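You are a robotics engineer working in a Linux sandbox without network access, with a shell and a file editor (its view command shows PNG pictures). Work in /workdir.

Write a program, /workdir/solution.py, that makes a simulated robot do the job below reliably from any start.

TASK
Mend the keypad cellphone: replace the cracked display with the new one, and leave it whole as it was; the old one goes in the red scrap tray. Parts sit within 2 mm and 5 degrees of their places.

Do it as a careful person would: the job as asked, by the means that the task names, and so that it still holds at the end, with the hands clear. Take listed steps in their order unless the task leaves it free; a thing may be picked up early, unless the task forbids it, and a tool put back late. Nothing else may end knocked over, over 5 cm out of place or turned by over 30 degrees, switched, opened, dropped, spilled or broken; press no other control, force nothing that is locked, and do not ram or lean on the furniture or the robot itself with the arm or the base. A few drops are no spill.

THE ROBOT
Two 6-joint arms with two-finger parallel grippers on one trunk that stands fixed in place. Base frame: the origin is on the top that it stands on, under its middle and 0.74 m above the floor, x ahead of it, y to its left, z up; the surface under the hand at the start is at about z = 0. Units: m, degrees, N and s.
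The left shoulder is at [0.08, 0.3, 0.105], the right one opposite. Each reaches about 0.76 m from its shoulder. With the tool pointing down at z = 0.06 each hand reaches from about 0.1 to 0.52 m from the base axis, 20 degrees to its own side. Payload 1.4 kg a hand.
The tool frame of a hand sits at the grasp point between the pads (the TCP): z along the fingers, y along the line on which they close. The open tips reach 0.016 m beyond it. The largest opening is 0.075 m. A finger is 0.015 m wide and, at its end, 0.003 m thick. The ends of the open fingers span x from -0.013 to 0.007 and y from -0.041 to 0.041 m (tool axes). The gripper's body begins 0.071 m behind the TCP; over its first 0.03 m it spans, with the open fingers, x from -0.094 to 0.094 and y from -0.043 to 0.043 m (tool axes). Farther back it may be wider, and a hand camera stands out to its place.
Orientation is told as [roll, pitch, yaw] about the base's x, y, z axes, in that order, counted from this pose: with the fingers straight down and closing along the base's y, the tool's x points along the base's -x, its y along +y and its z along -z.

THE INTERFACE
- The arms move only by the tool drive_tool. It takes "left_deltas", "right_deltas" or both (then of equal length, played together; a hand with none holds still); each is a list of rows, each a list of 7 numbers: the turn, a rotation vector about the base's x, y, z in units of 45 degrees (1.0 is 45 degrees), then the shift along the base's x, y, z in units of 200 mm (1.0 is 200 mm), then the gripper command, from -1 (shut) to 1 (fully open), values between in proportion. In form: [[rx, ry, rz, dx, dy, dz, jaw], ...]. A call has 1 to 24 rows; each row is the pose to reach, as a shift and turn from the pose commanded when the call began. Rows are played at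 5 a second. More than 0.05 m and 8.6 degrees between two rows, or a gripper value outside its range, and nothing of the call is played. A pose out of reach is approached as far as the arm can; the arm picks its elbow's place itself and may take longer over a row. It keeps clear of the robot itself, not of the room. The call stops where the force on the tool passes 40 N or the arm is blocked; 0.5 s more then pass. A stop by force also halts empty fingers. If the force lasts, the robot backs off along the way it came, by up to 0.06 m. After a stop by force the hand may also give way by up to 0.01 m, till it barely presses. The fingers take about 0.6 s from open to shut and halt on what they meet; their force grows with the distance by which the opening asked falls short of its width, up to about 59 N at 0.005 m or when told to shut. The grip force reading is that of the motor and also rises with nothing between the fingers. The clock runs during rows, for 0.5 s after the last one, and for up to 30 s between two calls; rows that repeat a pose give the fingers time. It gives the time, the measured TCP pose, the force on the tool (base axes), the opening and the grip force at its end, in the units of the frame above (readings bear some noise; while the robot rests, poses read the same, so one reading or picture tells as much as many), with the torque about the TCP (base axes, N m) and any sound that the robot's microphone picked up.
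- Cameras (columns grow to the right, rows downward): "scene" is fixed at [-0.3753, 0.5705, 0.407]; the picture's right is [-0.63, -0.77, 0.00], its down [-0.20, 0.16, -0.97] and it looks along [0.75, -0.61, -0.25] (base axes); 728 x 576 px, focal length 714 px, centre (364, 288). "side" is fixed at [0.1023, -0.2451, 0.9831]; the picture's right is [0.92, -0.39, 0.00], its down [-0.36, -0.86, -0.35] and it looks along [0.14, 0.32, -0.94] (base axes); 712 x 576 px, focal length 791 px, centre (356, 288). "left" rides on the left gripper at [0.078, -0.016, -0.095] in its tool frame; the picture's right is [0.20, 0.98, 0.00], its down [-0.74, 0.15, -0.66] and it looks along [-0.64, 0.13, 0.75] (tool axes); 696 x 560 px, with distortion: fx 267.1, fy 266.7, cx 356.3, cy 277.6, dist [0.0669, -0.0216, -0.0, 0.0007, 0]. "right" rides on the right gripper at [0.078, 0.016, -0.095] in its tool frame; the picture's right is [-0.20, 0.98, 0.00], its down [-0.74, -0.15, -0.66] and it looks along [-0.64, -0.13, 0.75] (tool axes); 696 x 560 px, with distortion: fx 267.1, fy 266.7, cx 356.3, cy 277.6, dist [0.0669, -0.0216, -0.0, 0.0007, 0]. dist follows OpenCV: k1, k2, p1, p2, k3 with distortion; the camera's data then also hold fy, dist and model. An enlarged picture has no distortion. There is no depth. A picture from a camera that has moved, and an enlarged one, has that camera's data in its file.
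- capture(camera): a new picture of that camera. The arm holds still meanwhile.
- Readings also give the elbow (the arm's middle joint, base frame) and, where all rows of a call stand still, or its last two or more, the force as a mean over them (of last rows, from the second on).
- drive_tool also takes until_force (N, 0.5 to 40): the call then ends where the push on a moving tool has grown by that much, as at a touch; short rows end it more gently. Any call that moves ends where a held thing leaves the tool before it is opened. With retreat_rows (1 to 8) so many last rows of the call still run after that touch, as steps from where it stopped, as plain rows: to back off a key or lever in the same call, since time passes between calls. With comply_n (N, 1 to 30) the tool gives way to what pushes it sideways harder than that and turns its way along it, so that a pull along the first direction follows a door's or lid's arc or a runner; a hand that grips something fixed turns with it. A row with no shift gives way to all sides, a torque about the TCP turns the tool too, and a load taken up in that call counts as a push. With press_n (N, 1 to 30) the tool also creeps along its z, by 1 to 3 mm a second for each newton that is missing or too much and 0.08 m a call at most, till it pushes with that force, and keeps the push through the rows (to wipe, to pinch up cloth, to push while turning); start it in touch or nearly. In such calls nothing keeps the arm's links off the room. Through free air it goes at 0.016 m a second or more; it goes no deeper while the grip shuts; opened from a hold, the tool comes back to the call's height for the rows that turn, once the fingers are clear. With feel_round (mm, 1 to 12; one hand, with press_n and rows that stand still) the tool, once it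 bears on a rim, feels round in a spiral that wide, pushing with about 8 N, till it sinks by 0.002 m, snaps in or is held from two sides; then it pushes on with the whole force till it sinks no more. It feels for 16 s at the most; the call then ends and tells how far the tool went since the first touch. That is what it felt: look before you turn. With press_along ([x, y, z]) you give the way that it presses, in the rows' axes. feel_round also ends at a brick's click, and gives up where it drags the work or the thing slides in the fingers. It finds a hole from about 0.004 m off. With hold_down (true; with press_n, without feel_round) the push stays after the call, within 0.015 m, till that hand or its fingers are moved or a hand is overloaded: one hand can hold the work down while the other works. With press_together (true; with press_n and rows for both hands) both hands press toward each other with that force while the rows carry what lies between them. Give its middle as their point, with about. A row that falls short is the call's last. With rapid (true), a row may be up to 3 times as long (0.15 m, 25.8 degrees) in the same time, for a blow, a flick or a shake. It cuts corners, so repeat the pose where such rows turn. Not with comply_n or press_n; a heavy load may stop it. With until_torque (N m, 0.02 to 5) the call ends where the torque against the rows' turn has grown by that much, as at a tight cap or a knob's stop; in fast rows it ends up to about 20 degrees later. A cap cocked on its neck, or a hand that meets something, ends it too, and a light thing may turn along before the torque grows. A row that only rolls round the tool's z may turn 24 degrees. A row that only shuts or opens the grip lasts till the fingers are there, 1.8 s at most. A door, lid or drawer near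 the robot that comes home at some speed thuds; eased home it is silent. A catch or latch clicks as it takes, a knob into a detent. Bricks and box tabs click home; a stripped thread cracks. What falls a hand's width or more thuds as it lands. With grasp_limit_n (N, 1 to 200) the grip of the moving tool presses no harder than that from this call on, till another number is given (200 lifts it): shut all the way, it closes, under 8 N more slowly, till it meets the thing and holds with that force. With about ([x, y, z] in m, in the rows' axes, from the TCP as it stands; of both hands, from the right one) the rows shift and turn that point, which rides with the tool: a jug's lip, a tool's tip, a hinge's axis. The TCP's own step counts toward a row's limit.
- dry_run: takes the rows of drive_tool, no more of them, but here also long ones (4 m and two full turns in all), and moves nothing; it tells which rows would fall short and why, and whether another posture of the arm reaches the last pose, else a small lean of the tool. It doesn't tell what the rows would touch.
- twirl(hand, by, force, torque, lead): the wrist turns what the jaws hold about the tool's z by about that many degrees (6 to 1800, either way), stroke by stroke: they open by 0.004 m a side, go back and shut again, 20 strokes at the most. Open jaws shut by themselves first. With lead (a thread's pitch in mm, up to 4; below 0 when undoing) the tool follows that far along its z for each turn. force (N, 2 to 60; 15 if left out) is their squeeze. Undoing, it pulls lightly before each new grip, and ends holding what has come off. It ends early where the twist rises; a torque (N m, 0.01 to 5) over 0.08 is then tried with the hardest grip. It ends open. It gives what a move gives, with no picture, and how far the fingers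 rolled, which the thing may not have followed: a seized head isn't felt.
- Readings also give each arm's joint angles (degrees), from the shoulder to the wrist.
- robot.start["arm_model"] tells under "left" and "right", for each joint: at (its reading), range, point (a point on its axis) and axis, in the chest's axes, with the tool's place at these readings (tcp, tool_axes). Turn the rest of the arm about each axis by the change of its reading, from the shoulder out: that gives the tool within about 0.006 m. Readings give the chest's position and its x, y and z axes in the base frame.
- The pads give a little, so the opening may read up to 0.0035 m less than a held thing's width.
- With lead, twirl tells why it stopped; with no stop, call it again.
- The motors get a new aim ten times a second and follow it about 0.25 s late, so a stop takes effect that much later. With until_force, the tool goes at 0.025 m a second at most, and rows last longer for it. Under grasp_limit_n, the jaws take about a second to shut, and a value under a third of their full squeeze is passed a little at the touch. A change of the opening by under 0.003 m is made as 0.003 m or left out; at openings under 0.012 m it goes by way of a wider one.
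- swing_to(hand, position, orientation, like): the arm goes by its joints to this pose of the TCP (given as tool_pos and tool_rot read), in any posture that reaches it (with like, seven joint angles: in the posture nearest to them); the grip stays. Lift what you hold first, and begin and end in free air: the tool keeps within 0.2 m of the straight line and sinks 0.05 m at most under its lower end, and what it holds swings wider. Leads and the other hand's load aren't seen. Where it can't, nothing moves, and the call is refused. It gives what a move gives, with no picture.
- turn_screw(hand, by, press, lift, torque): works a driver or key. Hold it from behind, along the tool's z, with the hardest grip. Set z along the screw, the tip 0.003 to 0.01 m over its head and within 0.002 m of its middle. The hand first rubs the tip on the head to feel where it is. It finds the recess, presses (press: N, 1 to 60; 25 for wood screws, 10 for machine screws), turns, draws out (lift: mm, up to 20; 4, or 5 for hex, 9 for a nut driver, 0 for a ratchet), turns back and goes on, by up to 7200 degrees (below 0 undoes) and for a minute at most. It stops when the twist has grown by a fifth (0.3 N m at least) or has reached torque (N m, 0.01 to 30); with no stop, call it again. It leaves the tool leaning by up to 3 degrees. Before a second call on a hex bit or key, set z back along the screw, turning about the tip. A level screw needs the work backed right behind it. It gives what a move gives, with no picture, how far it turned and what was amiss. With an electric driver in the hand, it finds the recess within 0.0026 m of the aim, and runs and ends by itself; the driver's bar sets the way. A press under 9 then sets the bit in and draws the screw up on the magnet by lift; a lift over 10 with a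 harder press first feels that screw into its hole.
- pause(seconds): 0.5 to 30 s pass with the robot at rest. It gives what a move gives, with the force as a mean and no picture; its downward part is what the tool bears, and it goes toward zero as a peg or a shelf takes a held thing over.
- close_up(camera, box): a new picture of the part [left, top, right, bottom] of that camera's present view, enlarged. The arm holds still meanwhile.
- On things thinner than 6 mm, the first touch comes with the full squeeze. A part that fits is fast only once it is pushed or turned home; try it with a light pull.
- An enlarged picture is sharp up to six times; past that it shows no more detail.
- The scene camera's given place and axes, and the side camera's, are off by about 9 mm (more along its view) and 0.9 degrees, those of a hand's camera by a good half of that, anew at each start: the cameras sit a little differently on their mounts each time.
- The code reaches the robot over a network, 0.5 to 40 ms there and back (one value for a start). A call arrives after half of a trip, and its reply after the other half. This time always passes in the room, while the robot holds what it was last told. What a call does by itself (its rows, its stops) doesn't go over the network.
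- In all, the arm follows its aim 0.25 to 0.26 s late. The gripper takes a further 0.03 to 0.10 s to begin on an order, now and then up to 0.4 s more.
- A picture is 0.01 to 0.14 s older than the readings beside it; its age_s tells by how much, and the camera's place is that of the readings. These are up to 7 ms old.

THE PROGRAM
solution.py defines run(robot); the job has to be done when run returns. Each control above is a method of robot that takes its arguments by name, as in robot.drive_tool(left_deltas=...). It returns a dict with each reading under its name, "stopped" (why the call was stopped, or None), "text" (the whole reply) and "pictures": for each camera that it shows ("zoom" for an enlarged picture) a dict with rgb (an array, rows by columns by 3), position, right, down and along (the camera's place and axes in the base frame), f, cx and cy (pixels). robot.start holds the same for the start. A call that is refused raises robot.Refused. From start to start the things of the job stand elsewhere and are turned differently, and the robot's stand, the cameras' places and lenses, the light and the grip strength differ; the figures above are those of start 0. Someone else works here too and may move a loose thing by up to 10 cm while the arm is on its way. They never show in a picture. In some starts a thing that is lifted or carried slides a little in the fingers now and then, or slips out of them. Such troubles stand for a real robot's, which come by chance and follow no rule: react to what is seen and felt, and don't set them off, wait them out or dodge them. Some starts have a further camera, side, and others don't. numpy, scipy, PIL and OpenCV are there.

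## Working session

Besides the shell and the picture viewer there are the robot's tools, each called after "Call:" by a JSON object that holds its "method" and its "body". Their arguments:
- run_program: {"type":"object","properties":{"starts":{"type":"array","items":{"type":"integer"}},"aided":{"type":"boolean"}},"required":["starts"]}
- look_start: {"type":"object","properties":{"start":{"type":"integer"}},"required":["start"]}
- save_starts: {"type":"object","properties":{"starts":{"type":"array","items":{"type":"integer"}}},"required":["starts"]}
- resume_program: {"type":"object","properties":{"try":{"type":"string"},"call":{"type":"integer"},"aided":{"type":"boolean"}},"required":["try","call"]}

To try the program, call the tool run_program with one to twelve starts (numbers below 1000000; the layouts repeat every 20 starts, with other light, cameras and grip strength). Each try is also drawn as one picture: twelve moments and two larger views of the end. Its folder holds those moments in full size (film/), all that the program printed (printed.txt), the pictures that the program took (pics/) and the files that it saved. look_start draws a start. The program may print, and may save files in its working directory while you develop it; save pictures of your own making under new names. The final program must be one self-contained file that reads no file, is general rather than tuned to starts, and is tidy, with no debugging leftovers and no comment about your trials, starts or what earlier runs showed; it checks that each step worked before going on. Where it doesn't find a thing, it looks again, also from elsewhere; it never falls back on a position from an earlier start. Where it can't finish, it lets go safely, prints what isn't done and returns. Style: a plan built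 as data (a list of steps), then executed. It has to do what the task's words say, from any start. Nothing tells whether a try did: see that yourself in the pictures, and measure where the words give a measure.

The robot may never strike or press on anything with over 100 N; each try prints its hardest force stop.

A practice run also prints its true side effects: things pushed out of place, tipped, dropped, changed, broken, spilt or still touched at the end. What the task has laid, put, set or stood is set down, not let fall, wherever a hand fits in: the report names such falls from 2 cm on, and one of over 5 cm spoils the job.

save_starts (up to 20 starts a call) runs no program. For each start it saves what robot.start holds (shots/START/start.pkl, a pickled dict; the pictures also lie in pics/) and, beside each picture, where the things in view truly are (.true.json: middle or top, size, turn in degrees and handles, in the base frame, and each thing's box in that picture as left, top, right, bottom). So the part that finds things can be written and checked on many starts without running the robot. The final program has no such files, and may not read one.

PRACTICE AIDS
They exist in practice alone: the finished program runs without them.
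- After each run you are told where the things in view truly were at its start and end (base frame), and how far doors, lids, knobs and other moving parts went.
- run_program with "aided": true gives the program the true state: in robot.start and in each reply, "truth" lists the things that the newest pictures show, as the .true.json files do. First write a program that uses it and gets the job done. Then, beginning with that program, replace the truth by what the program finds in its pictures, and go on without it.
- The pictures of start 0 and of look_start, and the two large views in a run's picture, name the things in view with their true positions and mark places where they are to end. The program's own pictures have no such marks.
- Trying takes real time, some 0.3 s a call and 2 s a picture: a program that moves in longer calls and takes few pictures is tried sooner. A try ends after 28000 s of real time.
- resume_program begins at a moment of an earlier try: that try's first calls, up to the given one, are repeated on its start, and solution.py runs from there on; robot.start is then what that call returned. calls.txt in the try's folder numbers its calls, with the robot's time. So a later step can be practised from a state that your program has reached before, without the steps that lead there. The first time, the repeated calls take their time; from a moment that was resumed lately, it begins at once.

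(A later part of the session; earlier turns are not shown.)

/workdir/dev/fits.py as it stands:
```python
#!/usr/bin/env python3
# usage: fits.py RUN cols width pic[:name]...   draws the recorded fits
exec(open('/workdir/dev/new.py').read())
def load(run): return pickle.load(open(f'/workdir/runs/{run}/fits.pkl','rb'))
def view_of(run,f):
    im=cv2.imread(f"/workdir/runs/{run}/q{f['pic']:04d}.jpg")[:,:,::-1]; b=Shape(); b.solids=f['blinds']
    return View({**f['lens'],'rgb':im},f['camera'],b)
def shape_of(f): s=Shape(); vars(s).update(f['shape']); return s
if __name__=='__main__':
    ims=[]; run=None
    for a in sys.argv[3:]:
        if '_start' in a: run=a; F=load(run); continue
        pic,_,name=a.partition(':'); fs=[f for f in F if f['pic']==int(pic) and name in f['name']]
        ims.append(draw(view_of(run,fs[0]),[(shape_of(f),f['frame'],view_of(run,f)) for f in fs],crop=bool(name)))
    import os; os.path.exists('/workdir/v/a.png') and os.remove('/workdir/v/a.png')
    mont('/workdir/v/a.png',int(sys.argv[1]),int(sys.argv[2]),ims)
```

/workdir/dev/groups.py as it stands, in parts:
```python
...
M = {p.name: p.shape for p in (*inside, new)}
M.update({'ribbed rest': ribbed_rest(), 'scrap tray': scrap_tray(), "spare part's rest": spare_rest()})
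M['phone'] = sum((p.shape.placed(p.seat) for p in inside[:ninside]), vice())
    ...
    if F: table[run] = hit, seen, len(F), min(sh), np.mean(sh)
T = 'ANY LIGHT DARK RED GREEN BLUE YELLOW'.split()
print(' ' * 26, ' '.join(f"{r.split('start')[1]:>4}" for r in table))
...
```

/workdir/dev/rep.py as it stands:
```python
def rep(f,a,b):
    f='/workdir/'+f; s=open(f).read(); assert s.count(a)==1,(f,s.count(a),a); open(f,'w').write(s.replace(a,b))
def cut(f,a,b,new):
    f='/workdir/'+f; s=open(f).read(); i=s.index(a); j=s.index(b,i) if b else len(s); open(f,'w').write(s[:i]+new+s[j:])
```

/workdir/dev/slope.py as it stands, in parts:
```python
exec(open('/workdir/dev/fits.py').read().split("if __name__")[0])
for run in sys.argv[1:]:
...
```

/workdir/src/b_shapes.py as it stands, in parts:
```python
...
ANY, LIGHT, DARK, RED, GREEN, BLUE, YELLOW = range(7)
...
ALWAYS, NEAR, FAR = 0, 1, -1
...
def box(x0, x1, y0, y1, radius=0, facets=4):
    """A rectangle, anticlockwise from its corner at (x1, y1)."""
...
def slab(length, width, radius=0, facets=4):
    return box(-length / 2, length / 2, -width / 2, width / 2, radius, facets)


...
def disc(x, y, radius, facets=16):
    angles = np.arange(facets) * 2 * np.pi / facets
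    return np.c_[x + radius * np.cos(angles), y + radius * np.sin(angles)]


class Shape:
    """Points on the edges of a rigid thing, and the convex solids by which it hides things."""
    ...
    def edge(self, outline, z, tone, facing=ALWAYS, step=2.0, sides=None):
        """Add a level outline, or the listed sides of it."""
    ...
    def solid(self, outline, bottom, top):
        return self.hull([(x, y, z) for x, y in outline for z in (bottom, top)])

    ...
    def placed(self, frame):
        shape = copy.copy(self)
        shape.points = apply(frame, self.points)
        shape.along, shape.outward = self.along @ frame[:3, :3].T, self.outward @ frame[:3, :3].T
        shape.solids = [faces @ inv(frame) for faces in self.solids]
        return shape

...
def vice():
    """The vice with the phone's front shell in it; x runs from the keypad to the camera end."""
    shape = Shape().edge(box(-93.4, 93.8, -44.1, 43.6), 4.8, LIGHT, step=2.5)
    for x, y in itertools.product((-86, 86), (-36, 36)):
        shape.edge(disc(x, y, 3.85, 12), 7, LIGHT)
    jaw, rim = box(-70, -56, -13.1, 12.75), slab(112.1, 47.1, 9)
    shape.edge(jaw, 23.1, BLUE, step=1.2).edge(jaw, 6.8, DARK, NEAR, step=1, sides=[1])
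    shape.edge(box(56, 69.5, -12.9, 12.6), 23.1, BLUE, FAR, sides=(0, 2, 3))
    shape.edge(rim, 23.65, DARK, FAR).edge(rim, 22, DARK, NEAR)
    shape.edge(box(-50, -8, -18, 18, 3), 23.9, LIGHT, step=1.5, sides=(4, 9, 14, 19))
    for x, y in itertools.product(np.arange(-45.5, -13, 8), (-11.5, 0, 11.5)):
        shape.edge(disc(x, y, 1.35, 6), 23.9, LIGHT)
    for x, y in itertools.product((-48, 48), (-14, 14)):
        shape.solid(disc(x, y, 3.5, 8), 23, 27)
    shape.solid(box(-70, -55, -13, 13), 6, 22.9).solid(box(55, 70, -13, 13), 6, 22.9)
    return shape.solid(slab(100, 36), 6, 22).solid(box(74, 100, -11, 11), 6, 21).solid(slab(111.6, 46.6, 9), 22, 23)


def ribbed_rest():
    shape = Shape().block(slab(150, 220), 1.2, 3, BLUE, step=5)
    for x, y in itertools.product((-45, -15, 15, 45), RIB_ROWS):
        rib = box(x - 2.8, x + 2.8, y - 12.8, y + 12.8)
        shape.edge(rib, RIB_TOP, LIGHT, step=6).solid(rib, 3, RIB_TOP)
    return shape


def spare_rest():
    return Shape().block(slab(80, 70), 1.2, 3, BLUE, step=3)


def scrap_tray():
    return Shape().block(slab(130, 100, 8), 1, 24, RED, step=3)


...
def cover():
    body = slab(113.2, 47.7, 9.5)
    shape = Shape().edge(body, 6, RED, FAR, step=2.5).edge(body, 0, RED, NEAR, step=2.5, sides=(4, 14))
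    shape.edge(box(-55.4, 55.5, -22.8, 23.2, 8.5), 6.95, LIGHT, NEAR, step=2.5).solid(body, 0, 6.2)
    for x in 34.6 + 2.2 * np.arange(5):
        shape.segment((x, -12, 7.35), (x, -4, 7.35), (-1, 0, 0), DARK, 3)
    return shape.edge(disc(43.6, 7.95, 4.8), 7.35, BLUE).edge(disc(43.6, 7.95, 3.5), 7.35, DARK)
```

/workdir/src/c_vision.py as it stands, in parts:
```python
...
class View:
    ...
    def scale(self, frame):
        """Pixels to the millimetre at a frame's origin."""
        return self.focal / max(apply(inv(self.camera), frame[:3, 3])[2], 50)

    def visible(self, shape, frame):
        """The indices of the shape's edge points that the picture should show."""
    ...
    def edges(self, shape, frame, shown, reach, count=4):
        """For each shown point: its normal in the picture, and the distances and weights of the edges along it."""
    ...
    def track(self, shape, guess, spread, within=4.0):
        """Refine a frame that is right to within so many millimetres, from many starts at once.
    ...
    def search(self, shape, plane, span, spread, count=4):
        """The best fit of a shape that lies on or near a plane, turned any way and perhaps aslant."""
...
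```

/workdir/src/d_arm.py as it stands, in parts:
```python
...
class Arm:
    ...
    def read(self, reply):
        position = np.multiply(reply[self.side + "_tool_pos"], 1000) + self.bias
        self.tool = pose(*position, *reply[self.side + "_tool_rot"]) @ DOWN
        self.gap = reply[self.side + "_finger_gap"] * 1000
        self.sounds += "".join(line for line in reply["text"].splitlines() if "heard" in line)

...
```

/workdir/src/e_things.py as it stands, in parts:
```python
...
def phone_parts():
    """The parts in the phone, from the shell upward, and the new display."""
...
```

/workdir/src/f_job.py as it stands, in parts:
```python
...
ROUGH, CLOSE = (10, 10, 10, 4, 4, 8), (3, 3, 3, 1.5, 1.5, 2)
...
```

```bash
cd /workdir/runs; for s in 018_start6 018_start10 018_start12 018_start16 018_start17 018_start4; do echo $s; grep -E "==|truth" $s/log.txt | python3 -c "
import sys,re
step='';last=None
for l in sys.stdin:
    if '==' in l: step=l.strip()[:40]
    m=re.search(r'red scrap tray \[(.*?)\] (\S+)',l)
    if m and m.groups()!=last: last=m.groups(); print('  ',step,last)
"; done; awk '/-- lay_on . *.*scrap/{f=1} /== put_in/{f=0} f' 018_start17/log.txt | cut -c1-190; awk '/-- lay_on . *.*scrap/{f=1} /== put_in/{f=0} f' 018_start10/log.txt | cut -c1-190
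```

```text
018_start6
   0 == calibrate  t=0 ('415.0, -70.0, 13.0', '-90.0')
   141 == discard cracked display t=227.2 ('414.0, -70.0, 13.0', '-90.0')
018_start10
   0 == calibrate  t=0 ('365.0, -170.0, 13.0', '-90.0')
   125 == discard cracked display t=210.2 ('360.0, -170.0, 13.0', '-90.0')
018_start12
   0 == calibrate  t=0 ('315.0, -170.0, 13.0', '-90.0')
   130 == discard cracked display t=218.6 ('310.0, -171.0, 13.0', '-90.0')
018_start16
   0 == calibrate  t=0 ('365.0, -170.0, 13.0', '-90.0')
   144 == discard cracked display t=239.1 ('359.0, -170.0, 13.0', '-90.0')
018_start17
   0 == calibrate  t=0 ('365.0, -170.0, 13.0', '-90.0')
   126 == discard cracked display t=214.5 ('369.0, -170.0, 13.0', '-90.0')
018_start4
   0 == calibrate  t=0 ('315.0, -120.0, 13.0', '-90.0')
 165 -- lay_on right scrap tray t=282.3
 166    r 5x[0.00 0.00 36.97 0.00 0.00 -0.00]  T [208.12 52.67 67.43 0.70 0.00 93.80] F [0.2, 0.4, -2.0] gap 34.2  
 167    r 24x[128.60 -143.44 -0.61 -1.85 -0.15 -132.94]  T [335.32 -92.33 69.03 -1.70 1.10 -37.90] F [4.0, 1.8, 0.8] gap 34.2  
 168    r 14x[22.24 -60.29 -0.21 -0.72 0.00 -46.53]  T [358.22 -152.43 68.83 -1.70 -0.10 -85.40] F [2.5, 0.6, -0.2] gap 34.2  
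 169   search q169 cracked display 0.92/145 moved [0.09 -0.06 0.29 0.05 0.01 -0.00] at [357.84 -153.47 52.89 1.38 0.22 94.05] 0.1s
 169   search q169 scrap tray 0.96/122 moved [-6.33 0.31 -1.05 -0.80 0.10 179.77] at [358.76 -158.52 -3.07 -1.41 -0.06 -86.46] 0.3s
 170    r 5x[1.12 -4.99 -2.23 0.15 0.09 -0.52]  T [360.32 -157.13 66.73 -1.60 -0.10 -86.30] F [0.9, 0.3, 1.5] gap 34.2  
 171    r 5x[-0.25 -0.21 -19.58 0.14 0.19 0.38]  T [360.32 -157.03 48.13 -1.70 -0.10 -86.30] F [0.4, 0.3, 2.1] gap 34.2  
 172   search q172 cracked display 1.00/145 moved [-0.05 0.05 -0.14 -0.05 0.04 0.03] at [359.87 -158.12 32.05 1.32 0.25 93.18] 0.2s
 172   search q172 scrap tray 0.93/120 moved [2.02 -1.60 3.16 -0.28 -0.48 -0.10] at [360.30 -156.39 0.05 1.13 -0.42 93.43] 0.2s
 173    r 5x[0.63 1.47 -19.99 0.69 -0.16 0.24]  T [360.82 -156.73 29.23 -1.70 0.40 -86.20] F [-0.2, 0.6, 1.6] gap 34.2  
 174    r 20x[-0.75 0.12 -24.99 0.00 0.00 0.00] {'until_force': 5} T [360.02 -155.73 20.23 -1.70 0.50 -86.00] F [-2.5, -1.8, 0.8] gap 34.2 stopped in row 10 (right hand): the force on the to
 175    r 20x[-0.75 0.12 -24.99 0.00 0.00 0.00] {'until_force': 5} T [360.22 -155.73 20.33 -1.70 0.60 -86.00] F [-3.8, -1.0, -0.6] gap 34.2 stopped in row 4 (right hand): the force on the to
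 176    r 3x[0.00 0.00 0.00 0.00 0.00 0.00]  T [360.22 -155.83 20.53 -1.60 0.70 -86.10] F [2.6, 0.6, 2.7] gap 47.3  
 177    r 7x[-0.86 -0.79 17.99 0.00 0.00 0.00]  T [361.22 -156.63 35.53 -1.30 0.80 -86.30] F [0.4, -0.3, -0.7] gap 47.3  
 178   search q178 cracked display 1.00/191 moved [-1.07 -4.23 -0.03 -0.14 0.16 0.11] at [364.05 -157.44 4.11 1.19 -0.29 93.59] 0.3s
 178 truth new display [189.0, -57.0, 14.0] -116.0 0; grey chassis [304.0, 442.0, 6.0] -90.0 0; red back cover [374.0, 286.0, 10.0] 90.0 0; cracked display [368.0, -171.0, 6.0] 90.0 0; red s
 165 -- lay_on right scrap tray t=279.9
 166    r 5x[0.00 0.00 35.55 0.00 -0.00 0.00]  T [208.31 -21.87 69.44 -1.20 -4.10 91.20] F [0.9, 0.7, -1.2] gap 34.1  
 167    r 13x[164.71 -168.25 -0.35 -2.94 -1.96 0.45]  T [371.61 -189.97 70.44 -2.90 -1.20 90.90] F [3.2, 2.8, 0.6] gap 34.1  
 168   search q168 cracked display 0.87/155 moved [1.04 -0.34 1.57 -0.30 -0.19 0.12] at [372.07 -190.69 55.56 2.52 0.94 -89.01] 0.3s
 168   search q168 scrap tray 0.98/125 moved [-0.47 -4.20 -0.83 0.67 -0.31 -0.58] at [369.98 -189.33 4.39 3.66 0.77 -88.88] 0.4s
 169    r 5x[-2.99 0.32 -1.35 -0.35 -0.85 0.23]  T [368.31 -190.47 69.44 -3.50 -0.70 91.30] F [4.3, 2.0, 0.5] gap 34.1  
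 170    r 5x[-1.60 0.39 -14.73 0.14 -0.24 -0.16]  T [366.31 -190.47 56.94 -3.80 -0.90 91.50] F [1.2, 0.1, 0.8] gap 34.1  
 171   search q171 cracked display 0.95/155 moved [-0.36 0.21 -0.61 0.35 -0.37 -0.19] at [367.25 -190.88 41.48 3.77 0.28 -88.63] 0.2s
 171   search q171 scrap tray 0.93/121 moved [-0.90 -1.56 0.73 -0.70 1.12 0.20] at [368.36 -188.47 5.03 2.96 1.87 -88.62] 0.3s
 172    r 5x[0.73 1.58 -24.46 1.57 0.84 0.03]  T [367.31 -190.57 33.34 -3.70 -1.90 91.20] F [-1.0, 1.1, 2.0] gap 34.1  
 173    r 20x[1.60 0.86 -24.93 0.00 0.00 0.00] {'until_force': 5} T [366.81 -190.57 25.24 -3.50 -1.70 91.20] F [-3.9, -2.7, 0.6] gap 34.1 stopped in row 10 (right hand): the force on the too
 174    r 20x[1.60 0.86 -24.93 0.00 0.00 0.00] {'until_force': 5} T [366.91 -190.87 25.24 -3.50 -1.80 91.20] F [0.4, -0.1, 3.5] gap 34.1 stopped in row 5 (right hand): the force on the tool 
 175    r 3x[0.00 0.00 0.00 0.00 0.00 0.00]  T [367.61 -191.37 25.34 -3.70 -1.70 91.20] F [0.1, 0.4, 4.2] gap 47.1  
 176    r 7x[-2.52 -1.18 17.95 0.00 0.00 0.00]  T [365.41 -192.17 40.64 -3.70 -1.60 91.20] F [0.6, -0.8, -2.1] gap 47.1  
 177   search q177 cracked display 1.00/191 moved [-1.11 -4.33 0.09 -0.47 0.97 0.43] at [363.41 -190.01 9.62 3.01 2.13 -88.44] 0.2s
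 177 truth new display [184.0, -141.0, 14.0] -119.0 0; grey chassis [202.0, 134.0, 6.0] -90.0 0; red back cover [376.0, 287.0, 10.0] 90.0 0; cracked display [361.0, -170.0, 6.0] -90.0 0; red
```

```bash
cd /workdir; mkdir -p dev/src_v3; cp src/* dev/src_v3/; python3 - <<'EOF'
exec(open('dev/rep.py').read())
rep('src/b_shapes.py','''    shape = Shape().edge(box(-93.4, 93.8, -44.1, 43.6), 4.8, LIGHT, step=2.5)
    for x, y in itertools.product((-86, 86), (-36, 36)):
        shape.edge(disc(x, y, 3.85, 12), 7, LIGHT)
    jaw, rim = box(-70, -56, -13.1, 12.75), slab(112.1, 47.1, 9)
    shape.edge(jaw, 23.1, BLUE, step=1.2).edge(jaw, 6.8, DARK, NEAR, step=1, sides=[1])
''','''    plate, jaw, rim = box(-93.4, 93.8, -44.1, 43.6), box(-70, -56, -13.1, 12.75), slab(112.1, 47.1, 9)
    shape = Shape().edge(plate, 4.8, LIGHT, NEAR, step=2.5).edge(plate, 4.8, ANY, FAR, step=2.5)
    for x, y in itertools.product((-86, 86), (-36, 36)):
        shape.edge(disc(x, y, 3.85, 12), 7, LIGHT, NEAR).edge(disc(x, y, 3.85, 12), 7, ANY, FAR)
    shape.edge(jaw, 23.1, ANY, NEAR, step=1.2).edge(jaw, 23.1, BLUE, FAR, step=1.2)
    shape.edge(jaw, 6.8, DARK, NEAR, step=1, sides=[1])
''')
rep('src/b_shapes.py','shape.edge(rim, 23.65, DARK, FAR).edge(rim, 22, DARK, NEAR)','shape.edge(rim, 23.65, DARK, FAR).edge(rim, 22, ANY, NEAR)')
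rep('src/b_shapes.py','8.5), 6.95, LIGHT, NEAR, step=2.5).solid(body, 0, 6.2)','8.5), 6.95, ANY, NEAR, step=2.5).solid(body, 0, 6.2)')
EOF
export OMP_NUM_THREADS=1 OPENBLAS_NUM_THREADS=1; R=$(cd runs; ls -d 017_* 018_*); for n in 5 0; do python3 dev/groups.py phone $n $R; done
```

```text
                              0   11   12    6    1   10   11   12   16   17    2    4    6    9
z  4.80 LIGHT  NEAR n   30  100   98   82   96   63   97  100   85  100   97   97  100  100   87
z  4.80 ANY    FAR  n  122   83   67   88   94   86   81   94   89   79   86   75   86   95   92
z  7.00 LIGHT  NEAR n   15   82   69   74   81   79   82   93   80   91   89   71   82   92   78
z  7.00 ANY    FAR  n   17   62   43   46   49   48   55   57   45   68   63   27   50   62   45
z 23.10 ANY    NEAR n   32   62   22   64   70   61   67   62   58   69   68   16   42   64   70
z 23.10 BLUE   FAR  n   34   65   52   60   75   70   64   70   55   81   71   64   59   66   82
z  6.80 DARK   NEAR n   25   99  100  100  100   95   99   99  100   98  100   99   97   98  100
z 23.65 DARK   FAR  n    2   71   81   56  100  100   64  100   65   55   67   61   67  100  100
z 22.00 ANY    NEAR n   28   89   70   82   85   83   61   60   83   57   82   49   85   94   82
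z 24.35 ANY    NEAR n   28   77   96   84   84   76   82   90   84   92   86   85   84   88   93
z 31.05 LIGHT  NEAR n    4    -    0    0    0    0    0    0    0    0    0    0    0    0    0
z 37.20 RED    FAR  n   77   86   93   88   93   90   89   85   86   85   87   87   78   92   91
z 31.20 RED    NEAR n   12  100   74  100    -    -   34  100  100   68    -   36  100    -  100
z 38.15 ANY    NEAR n   30   56   72   66   78   78   82   81   66   76   89   55   69   93   66
z 38.55 DARK   ALL  n   27   89   78   77  100   75   89   99   88   99   95   76   78   99   99
z 38.55 BLUE   ALL  n   14  100   91   85  100   89  100  100   94   99  100   81   97  100  100
mean                         81   76   80   86   81   81   85   81   83   85   67   79   87   85
min                          68   67   63   74   69   70   75   68   65   77   60   71   74   72
                              0    1   10   12   16   17    4    6    9
z  4.80 ANY    FAR  n  121   95   98   94   94   94   93   94   99  100
z  7.00 LIGHT  NEAR n    3   92  100   95   71   91   97   89   93   85
z  7.00 ANY    FAR  n    2   79  100   90   67   43   81   75   73   58
z 23.10 ANY    NEAR n   10   45    -   43   70   94   68   46   85   74
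z 23.10 BLUE   FAR  n   75   83   58   77   52   77   88   47   68   75
z 23.65 DARK   FAR  n   89   81   97   90   89   85   85   89   88   88
z 22.00 ANY    NEAR n   13   98  100   97   98   94  100   93   88   99
z 23.90 LIGHT  ALL  n  170  100  100  100  100  100  100  100  100  100
mean                         92   91   92   88   92   93   86   92   93
min                          91   89   89   85   90   91   84   90   90
```

```bash
cd /workdir; cat > dev/resid.py <<'EOF'
#!/usr/bin/env python3
exec(open('/workdir/dev/fits.py').read().split("if __name__")[0])
name, ninside = sys.argv[1], int(sys.argv[2]); runs = sys.argv[3:]
inside, new = phone_parts()
M = {p.name: p.shape for p in (*inside, new)}
M.update({'ribbed rest': ribbed_rest(), 'scrap tray': scrap_tray(), "spare part's rest": spare_rest()})
M['phone'] = sum((p.shape.placed(p.seat) for p in inside[:ninside]), vice())
S = M[name]
side = [('+x','+y','-x','-y')[int(round(np.arctan2(o[1],o[0])/np.pi*2))%4] if abs(o[:2]).max()>0.99 else 'oo' for o in S.outward]
key = [(round(float(z), 2), int(t), int(f), s) for z, t, f, s in zip(S.points[:, 2], S.tone, S.facing, side)]
keys = list(dict.fromkeys(key)); gid = np.array([keys.index(k) for k in key])
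table = {}
for run in runs:
    F = [f for f in load(run) if f['name'] == name and f['share'] > 0.58 and (name != 'phone' or (len(f['inside']) == ninside and 'new display' not in f['inside'][:1] or len(f['inside']) == ninside > 1))]
    F = F[::max(1, len(F) // 8)]; res = [[] for k in keys]
    for f in F:
        v = view_of(run, f); fit = v.track(S, f['frame'], CLOSE, 1.5); i = v.visible(S, fit.frame); sc = v.scale(fit.frame)
        n, p, w = v.edges(S, fit.frame, i, max(2, round(1.2 * sc)))
        for g, pp, ww in zip(gid[i], p[:, 0], w[:, 0]): res[g].append(pp / sc if ww > 0 else np.nan)
    if F: table[run] = res, len(F)
T = 'ANY LIGHT DARK RED GREEN BLUE YELLOW'.split()
print(' ' * 28, ' '.join(f"{r.split('start')[1]:>5}" for r in table))
for g, k in enumerate(keys):
    n = sum(len(t[0][g]) for t in table.values()) / sum(t[1] for t in table.values())
    allr = np.array(sum((t[0][g] for t in table.values()), []))
    if n > 3: print(f"z{k[0]:6.2f} {T[k[1]]:6} {['ALL','NEAR','FAR'][k[2]]:4} {k[3]} n{n:4.0f}", ' '.join(f"{np.nanmedian(t[0][g]):5.2f}" if np.isfinite(t[0][g]).sum() > 3 else '    -' for t in table.values()), f"| {np.nanmedian(allr):5.2f} none {np.isnan(allr).mean():.2f}")
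EOF
export OMP_NUM_THREADS=1 OPENBLAS_NUM_THREADS=1; R=$(cd runs; ls -d 017_*0 018_*); python3 dev/resid.py phone 5 $R 2>&1 | grep -v Warn; python3 dev/resid.py phone 0 $R 2>&1 | grep -v Warn
```

```text
                                 0     1    10    11    12    16    17     2     4     6     9
z  4.80 LIGHT  NEAR -x n  11  0.04  0.25  0.05  0.02  0.01 -0.04  0.02 -0.01  0.11  0.00  0.49 |  0.02 none 0.01
z  4.80 LIGHT  NEAR -y n  14     -     -  0.01 -0.01     - -0.02     -  0.03     - -0.15 -0.01 |  0.01 none 0.01
z  4.80 ANY    FAR  +y n  60  0.03  0.00  0.02  0.01  0.03 -0.02  0.01  0.08  0.03 -0.01  0.03 |  0.02 none 0.04
z  4.80 ANY    FAR  -x n  11 -0.02  0.06  0.01 -0.00  0.04  0.01 -0.01  0.04  0.04 -0.03 -0.08 |  0.00 none 0.00
z  4.80 ANY    FAR  -y n  41  0.01 -0.01  0.00  0.00 -0.00 -0.03  0.01  0.04  0.02 -0.05  0.00 |  0.00 none 0.00
z  4.80 ANY    FAR  +x n  15  0.44  0.73  0.50  0.33  0.31  0.41  0.47  0.25  0.19  0.42  0.47 |  0.39 none 0.04
z  7.00 LIGHT  NEAR oo n  15 -0.05 -0.12 -0.02 -0.02 -0.04  0.07  0.01 -0.04 -0.04 -0.01 -0.04 | -0.03 none 0.05
z  7.00 ANY    FAR  oo n  17  0.04  0.12  0.03  0.01  0.12  0.13  0.06 -0.06  0.05  0.17  0.10 |  0.08 none 0.33
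z 23.10 ANY    NEAR -x n  20 -0.83  0.08 -0.30  0.10 -0.20  0.17  0.11 -0.52  0.27  0.08 -0.08 | -0.03 none 0.00
z 23.10 ANY    NEAR -y n  10 -0.08 -0.02 -0.53 -0.51 -0.76 -0.65 -0.41 -0.58 -0.21 -0.39 -0.76 | -0.56 none 0.01
z 23.10 BLUE   FAR  +y n  11  0.02 -0.01 -0.01  0.00 -0.00  0.12  0.04  0.06 -0.05  0.08  0.06 |  0.03 none 0.02
z 23.10 BLUE   FAR  +x n  22  0.19  0.14  0.17  0.13  0.26  0.10  0.15  0.40  0.20  0.24  0.23 |  0.20 none 0.16
z  6.80 DARK   NEAR -x n  24 -0.01 -0.03 -0.03  0.00  0.00  0.02 -0.02 -0.01 -0.05  0.04  0.06 |  0.00 none 0.00
z 22.00 ANY    NEAR oo n  11  0.03  0.05 -0.04  0.04 -0.02  0.03 -0.00 -0.00 -0.10  0.06  0.08 |  0.02 none 0.03
z 22.00 ANY    NEAR -y n  12 -0.08     - -0.46 -0.75     - -1.07     - -0.62     -     - -0.19 | -0.54 none 0.08
z 24.35 ANY    NEAR oo n   5  0.47  0.59  0.46  0.48  0.30  0.38  0.43  0.18  0.35  0.45  0.54 |  0.37 none 0.02
z 24.35 ANY    NEAR -x n  11 -0.01  0.03  0.05 -0.01  0.23  0.00  0.01  0.10  0.07  0.01 -0.04 |  0.02 none 0.00
z 24.35 ANY    NEAR -y n   8  0.07     -  0.19  0.14     -  0.13     -  0.03     -     - -0.00 |  0.06 none 0.01
z 37.20 RED    FAR  oo n  10 -0.19 -0.06 -0.14 -0.13 -0.14 -0.02 -0.10 -0.06 -0.27 -0.03 -0.06 | -0.10 none 0.00
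z 37.20 RED    FAR  +y n  36 -0.19 -0.11 -0.10 -0.10 -0.08 -0.08 -0.10 -0.04 -0.13 -0.03 -0.24 | -0.09 none 0.00
z 37.20 RED    FAR  -y n  25 -0.11 -0.05 -0.06 -0.02 -0.04  0.01 -0.05 -0.86 -0.08  0.01 -0.01 | -0.04 none 0.00
z 37.20 RED    FAR  +x n   9 -0.11 -0.10 -0.10 -0.11 -0.18 -0.07 -0.06 -0.28 -0.11 -0.05 -0.06 | -0.10 none 0.00
z 31.20 RED    NEAR -y n  10 -0.14     - -0.74 -0.06     - -0.30     - -0.43     -     - -0.14 | -0.35 none 0.00
z 38.15 ANY    NEAR oo n   5  0.24  0.24  0.27  0.20  0.23  0.20  0.20  0.08  0.27  0.17  0.25 |  0.21 none 0.04
z 38.15 ANY    NEAR -x n  11 -0.02 -0.01  0.02 -0.03 -0.02 -0.04  0.01  0.12  0.03 -0.04 -0.03 | -0.01 none 0.02
z 38.15 ANY    NEAR -y n  11  1.16     -  0.09  0.61     -  0.51     -  0.15     -     -  1.29 |  0.44 none 0.16
z 38.55 DARK   ALL  -x n  13 -0.03 -0.13 -0.06 -0.04 -0.01 -0.04 -0.03  0.05 -0.02 -0.06 -0.04 | -0.03 none 0.04
z 38.55 BLUE   ALL  oo n  15 -0.00  0.06 -0.05 -0.01 -0.05 -0.07 -0.05  0.08  0.03 -0.09 -0.03 | -0.03 none 0.00
z 38.55 DARK   ALL  oo n  15 -0.16 -0.25 -0.17 -0.14 -0.14 -0.03 -0.12 -0.21 -0.23 -0.06 -0.08 | -0.14 none 0.01
                                 0     1    10    12    16    17     4     6     9
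z  4.80 ANY    FAR  +y n  52 -0.00 -0.02 -0.03 -0.02 -0.02 -0.02  0.00 -0.02 -0.01 | -0.02 none 0.00
z  4.80 ANY    FAR  -y n  59  0.00 -0.02 -0.02 -0.01 -0.01 -0.01 -0.00 -0.02  0.01 | -0.01 none 0.00
z  4.80 ANY    FAR  +x n  10  0.57  0.06  0.40  0.38  0.41  0.49  0.39  0.02 -0.01 |  0.39 none 0.03
z  7.00 LIGHT  NEAR oo n   3  0.10 -0.02  0.01  0.06  0.12  0.01  0.04 -0.00  0.07 |  0.05 none 0.01
z 23.10 ANY    NEAR -y n  10 -0.69     - -0.45 -0.73 -0.76 -0.51 -0.54 -0.44 -0.70 | -0.69 none 0.00
z 23.10 BLUE   FAR  +y n  18 -0.04 -0.02 -0.00 -0.01  0.07  0.02 -0.07  0.12  0.07 | -0.00 none 0.00
z 23.10 BLUE   FAR  -x n  21 -0.28 -0.38 -0.30 -0.35 -0.20 -0.21 -0.45 -0.09 -0.11 | -0.28 none 0.00
z 23.10 BLUE   FAR  -y n   3     - -0.18 -0.11     -     -     - -0.16     -     - | -0.16 none 0.00
z 23.10 BLUE   FAR  +x n  33 -0.09 -0.36 -0.17 -0.29 -0.25 -0.14 -0.34 -0.34 -0.20 | -0.20 none 0.02
z 23.65 DARK   FAR  oo n  15  0.04  0.07  0.10  0.08  0.14  0.11  0.01  0.16  0.14 |  0.09 none 0.00
z 23.65 DARK   FAR  +y n  31  0.03  0.01  0.02  0.03  0.07  0.03 -0.05  0.09  0.08 |  0.02 none 0.00
z 23.65 DARK   FAR  -y n  30     -  0.00  0.01 -0.01  0.04  0.00 -0.07  0.05  0.01 |  0.01 none 0.00
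z 23.65 DARK   FAR  +x n  11 -0.50 -0.24 -0.41 -0.49 -0.50 -0.50 -0.34 -0.47 -0.47 | -0.47 none 0.00
z 22.00 ANY    NEAR oo n   5  0.02  0.06  0.07  0.04  0.08  0.10  0.02  0.16  0.07 |  0.07 none 0.00
z 22.00 ANY    NEAR -y n   6 -0.03     -     -     -     -     -     -     - -0.03 | -0.03 none 0.00
z 23.90 LIGHT  ALL  +y n  38  0.02  0.04  0.03  0.02 -0.01  0.01  0.06 -0.00 -0.01 |  0.02 none 0.00
z 23.90 LIGHT  ALL  -x n  16 -0.01  0.02 -0.03 -0.00 -0.03 -0.02  0.00 -0.01  0.01 | -0.01 none 0.00
z 23.90 LIGHT  ALL  -y n  38  0.06  0.08  0.05  0.05  0.03  0.07  0.10  0.05  0.07 |  0.06 none 0.00
z 23.90 LIGHT  ALL  +x n  20 -0.01  0.07  0.01 -0.02 -0.05 -0.01  0.06 -0.05 -0.06 | -0.01 none 0.00
z 23.90 LIGHT  ALL  oo n  58  0.02  0.02  0.02  0.02  0.02  0.03  0.03  0.01  0.02 |  0.02 none 0.00
```

```bash
cd /workdir; python3 - <<'EOF'
exec(open('dev/rep.py').read())
rep('src/b_shapes.py','box(-93.4, 93.8, -44.1, 43.6), box','box(-93.4, 94.2, -44.1, 43.6), box')
rep('src/b_shapes.py','shape.edge(jaw, 23.1, ANY, NEAR, step=1.2).edge(jaw, 23.1, BLUE, FAR, step=1.2)','shape.edge(box(-70, -56, -12.5, 12.2), 23.1, LIGHT, NEAR, step=1.2).edge(jaw, 23.1, BLUE, FAR, step=1.2)')
EOF
cat > dev/tol.py <<'EOF'
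exec(open('/workdir/dev/fits.py').read().split("if __name__")[0])
inside, new = phone_parts(); P={p.name:p for p in (*inside,new)}
M = {p.name: p.shape for p in (*inside, new)}
M.update({'ribbed rest': ribbed_rest(), 'scrap tray': scrap_tray(), "spare part's rest": spare_rest()})
out={}
for run in sys.argv[1:]:
    for f in load(run):
        if f['kind']!='search' or f['count']<30: continue
        if f['share']>0.8 and np.random.rand()>0.15: continue
        S=M.get(f['name']) or sum((P[n].shape.placed(P[n].seat) for n in f['inside']),vice())
        v=view_of(run,f); fit=v.track(S,f['frame'],CLOSE,1.5); i=v.visible(S,fit.frame)
        if len(i)<20: continue
        n,p,w=v.edges(S,fit.frame,i,3); sc=v.scale(fit.frame)
        sh=[((w>0)&(abs(p)<max(0.8,t*sc))).any(1).mean() for t in (0.25,0.35,0.45)]
        out.setdefault(f['name'],[]).append((f['share'],*sh,run[4:].replace('start',''),f['pic'],sc))
for k,l in out.items():
    print(k,len(l)); l.sort()
    print('   ','; '.join(f"{a[4]}/{a[5]} {a[0]*100:.0f}>{a[1]*100:.0f},{a[2]*100:.0f},{a[3]*100:.0f}" for a in l if 0.3<a[0]<0.68)[:2500])
EOF
export OMP_NUM_THREADS=1 OPENBLAS_NUM_THREADS=1; python3 dev/tol.py $(cd runs; ls -d 017_* 018_*)
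```

```text
spare part's rest 106
    11/60 31>30,31,31; 11/124 31>31,31,31; 11/123 33>32,32,32; 11/89 34>33,33,33; 11/24 35>35,37,37; 11/59 35>35,35,35; 11/57 41>41,41,41; 11/56 42>40,40,40; 11/64 42>42,42,42; 9/9 42>42,42,42; 11/63 43>42,42,42; 6/8 43>45,45,45; 6/8 43>45,45,45; 11/154 43>43,43,43; 6/9 43>43,43,43; 6/9 44>44,44,44; 11/196 44>43,44,44; 11/67 44>43,43,43; 11/131 44>44,44,45; 9/8 44>37,37,37; 11/164 44>44,44,46; 11/97 45>45,45,45; 11/186 45>45,45,45; 12/8 45>21,21,24; 11/66 46>46,46,46; 11/121 46>46,46,46; 11/34 46>46,46,46; 11/130 46>46,46,46; 11/163 46>46,46,46; 11/153 46>49,49,49; 11/185 47>44,44,44; 11/27 47>46,48,50; 11/195 47>46,46,46; 11/96 48>48,48,48; 11/33 48>47,47,47; 12/8 48>19,20,26; 11/120 48>48,48,48; 11/178 50>50,50,50; 12/19 50>50,50,50; 4/8 51>9,9,9; 11/166 53>54,54,54; 12/20 54>55,55,55; 11/113 54>51,53,57; 11/177 55>48,48,48; 11/112 55>53,53,53; 16/8 55>22,31,32; 0/8 55>13,16,18; 11/26 56>54,54,54; 0/22 58>58,61,61; 11/17 59>58,60,60; 0/21 59>59,59,59; 17/8 60>22,22,24; 11/31 60>60,60,60; 11/81 60>60,60,61; 11/128 60>60,61,61; 11/160 61>60,60,60; 11/94 61>60,60,61; 11/181 61>60,60,61; 11/118 61>60,61,61; 11/150 61>60,61,61; 11/16 61>61,61,61; 11/21 61>61,61,61; 11/30 61>61,61,61; 11/36 61>61,61,61; 11/52 61>61,61,61; 11/53 61>61,61,61; 11/69 61>61,61,61; 11/85 61>61,61,61; 11/93 61>61,61,61; 11/100 61>61,61,61; 11/127 61>61,61,61; 11/134 61>61,61,61; 11/161 61>61,61,61; 11/193 61>61,61,61; 11/147 61>61,62,62; 11/48 62>61,61,61; 11/49 62>62,62,62; 11/80 62>62,62,62; 11/149 62>62,62,62; 11/192 62>62,62,62; 11/146 63>61,61,61; 11/117 63>63,63,63; 11/180 63>63,63,63
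phone 152
    11/144 31>31,31,31; 11/110 32>31,31,31; 2/24 32>35,35,36; 2/23 33>34,34,34; 2/45 35>42,42,42; 12/17 39>62,62,62; 2/35 40>45,45,45; 2/70 43>44,44,44; 2/48 43>57,57,57; 11/18 44>59,59,59; 2/69 45>46,46,46; 11/19 45>60,60,60; 2/17 46>55,55,55; 11/115 46>58,58,58; 11/83 47>60,60,60; 2/42 47>55,55,55; 2/63 49>49,49,49; 12/17 50>60,60,60; 2/20 51>59,59,59; 16/21 51>59,59,59; 2/51 51>62,62,62; 17/20 52>59,59,59; 2/64 52>51,53,55; 6/57 53>86,87,90; 4/17 53>58,58,58; 6/124 53>89,90,92; 10/17 53>59,59,59; 16/18 54>57,59,65; 6/97 54>86,88,92; 4/21 55>69,69,69; 6/22 56>74,74,74; 16/17 57>53,53,53; 11/183 58>67,67,67; 2/37 58>62,62,62; 12/22 58>71,71,71; 6/21 59>76,76,76; 11/152 59>67,67,67; 11/55 59>68,68,68; 2/21 60>69,69,76; 2/46 60>53,54,57; 2/66 60>61,61,61; 12/21 61>68,68,68; 2/76 61>68,68,68; 2/52 61>68,68,76; 12/18 62>61,62,66; 10/20 62>68,68,68; 2/67 62>66,66,67; 12/144 62>83,83,83; 16/22 63>66,67,70; 9/21 63>74,74,74; 2/78 63>67,67,67; 2/38 64>77,78,88; 0/24 65>67,67,67; 12/18 66>70,71,73; 4/22 66>72,72,74; 6/102 66>71,71,71; 1/19 67>65,65,65; 12/23 67>78,78,79; 10/18 68>69,70,76
back cover 49
    12/111 35>68,68,68; 12/63 36>36,40,41; 12/59 42>40,40,40; 12/66 42>53,56,57; 12/111 43>40,40,40; 12/60 44>64,65,66; 12/59 53>45,45,45; 12/108 59>44,44,44; 12/108 60>43,43,43
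battery 22
    
ribbed rest 50
    11/185 30>35,35,36; 11/184 33>38,38,38; 11/112 34>33,33,33; 11/177 37>37,37,37; 11/145 37>34,34,34; 11/111 38>35,35,35; 11/176 39>40,40,40; 16/78 51>51,51,51
chassis 15
    
cracked display 16
    
new display 54
    
board 14
    
scrap tray 18
    9/7 35>35,35,35; 9/8 35>35,35,35; 6/7 50>49,49,49; 6/7 51>52,52,52; 6/8 53>49,51,52; 1/7 55>55,55,55; 6/8 56>54,56,57; 1/8 57>53,56,56
```

```bash
cd /workdir; awk '$1>=74 && $1<=90' runs/018_start16/log.txt | cut -c1-190; python3 dev/fits.py 2 700 018_start16 78:ribbed 81:ribbed
```

```text
  74    l 7x[0.12 0.50 15.94 0.00 0.00 0.00]  SEAT [-0.03 0.18 10.36 -0.20 -0.10 -0.01] F [-0.9, -0.7, -1.9] gap 32.8  
  75   search q75 battery 1.00/85 moved [-0.11 -0.29 0.53 0.19 0.22 -0.08] at [313.60 67.19 44.02 -4.92 1.34 -97.24] 0.2s
  75 HOLD battery [-0.94 0.11 -0.17 0.11 -0.16 0.23]
  75 -- lay_on left ribbed rest t=111.4
  76    l 5x[-0.00 0.00 6.24 -0.00 -0.00 0.00]  SEAT [0.04 0.77 17.70 -0.01 0.12 -0.09] F [1.7, -2.8, 0.0] gap 32.8  
  77    l 17x[-85.65 236.72 -0.46 -2.45 0.61 0.36]  T [229.30 304.20 71.40 -5.00 -1.10 -96.60] F [-0.5, -1.2, -0.7] gap 32.8  
  78   search q78 battery 0.83/84 moved [-0.27 -0.10 0.52 -0.39 0.19 -0.34] at [227.43 303.46 54.09 -5.49 -0.80 -97.19] 0.2s
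  78   search q78 ribbed rest 0.51/156 moved [51.59 -37.43 3.05 0.86 0.44 90.00] at [259.29 246.79 10.90 -0.31 5.66 -6.99] 0.7s
  79    l 21x[22.94 -131.83 -3.26 9.06 0.34 89.49]  T [251.80 174.50 67.70 -0.50 5.20 -7.50] F [-1.9, 1.8, -0.9] gap 32.8  
  80    l 5x[3.40 -2.32 3.34 0.36 0.25 0.71]  T [256.40 169.80 69.80 -0.30 5.30 -6.90] F [-2.2, 2.0, -0.4] gap 32.8  
  81   search q81 battery 0.98/86 moved [0.99 0.10 -1.33 0.10 -0.81 0.09] at [256.23 169.54 50.98 -0.75 4.83 -7.36] 0.2s
  81   search q81 ribbed rest 0.29/203 moved [9.57 0.20 5.96 1.25 0.35 179.64] at [269.35 245.79 15.88 1.60 -5.31 172.65] 0.5s
  81 !! Lost('the ribbed rest is not where it was')
  81 truth new display [121.0, -26.0, 14.0] -69.0 0; white battery [257.0, 160.0, 51.0] 0.0 1; grey chassis [305.0, 60.0, 31.0] -90.0 0; red back cover [373.0, 286.0, 10.0] -90.0 0; ribbed p
  81 == recover  t=124.4
  81 -- find_again ribbed rest t=124.4
  81 -- find   t=124.4
  82    l 16x[64.59 60.54 60.20 -3.44 -4.46 -67.99]  T [320.00 228.40 129.50 0.00 -0.20 -74.00] F [-3.5, 1.2, -1.4] gap 32.8  
  83   search q83 ribbed rest 0.75/170 moved [-68.70 2.19 -2.57 0.27 -1.99 156.94] at [303.07 295.05 0.44 5.19 -0.84 82.74] 0.5s
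  84   search q84 ribbed rest 0.76/175 moved [-0.25 -0.18 0.07 -0.14 0.14 0.02] at [303.22 294.78 0.50 5.05 -0.70 82.78] 0.6s
  84 truth new display [121.0, -26.0, 14.0] -69.0 0; white battery [315.0, 221.0, 115.0] -67.0 5; grey chassis [305.0, 60.0, 31.0] -90.0 0; red back cover [373.0, 286.0, 10.0] -90.0 0; ribbe
  84 == put_aside battery  t=129.0
  84 -- lay_on left ribbed rest t=129.0
  85    l 24x[-73.23 65.54 -51.77 5.71 1.43 132.63]  T [245.10 295.20 80.30 4.50 2.80 57.00] F [2.5, -0.4, 1.1] gap 32.8  
  86    l 10x[-15.25 8.00 -9.59 2.09 0.48 24.50]  T [230.30 303.30 69.50 5.60 0.70 82.50] F [2.4, 0.2, 1.0] gap 32.8  
  87   search q87 battery 0.82/85 moved [-0.82 -0.23 1.15 -0.54 0.76 -0.41] at [229.06 304.03 51.94 4.65 1.08 81.66] 0.2s
  87   search q87 ribbed rest 0.83/166 moved [-30.41 13.19 -4.80 0.25 -3.23 -179.79] at [285.95 266.36 -3.50 -4.80 -2.50 -96.73] 0.6s
  88    l 5x[-16.03 -28.32 -1.36 -2.24 -0.10 1.28]  T [215.60 277.80 67.60 4.90 1.60 84.00] F [1.4, 1.4, 0.5] gap 32.8  
  89    l 5x[1.32 -1.82 -4.27 -1.27 0.47 -0.24]  T [215.60 275.30 64.10 5.60 3.20 84.20] F [-0.4, -1.5, 1.5] gap 32.8  
  90   search q90 battery 0.88/96 moved [0.40 0.48 -0.59 1.14 -0.59 1.18] at [213.79 275.65 45.96 5.83 2.89 84.49] 0.2s
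  90   search q90 ribbed rest 0.82/173 moved [-0.02 -3.64 -1.67 -0.09 -0.32 -0.04] at [289.40 265.85 -5.47 4.71 2.18 83.21] 0.4s
```

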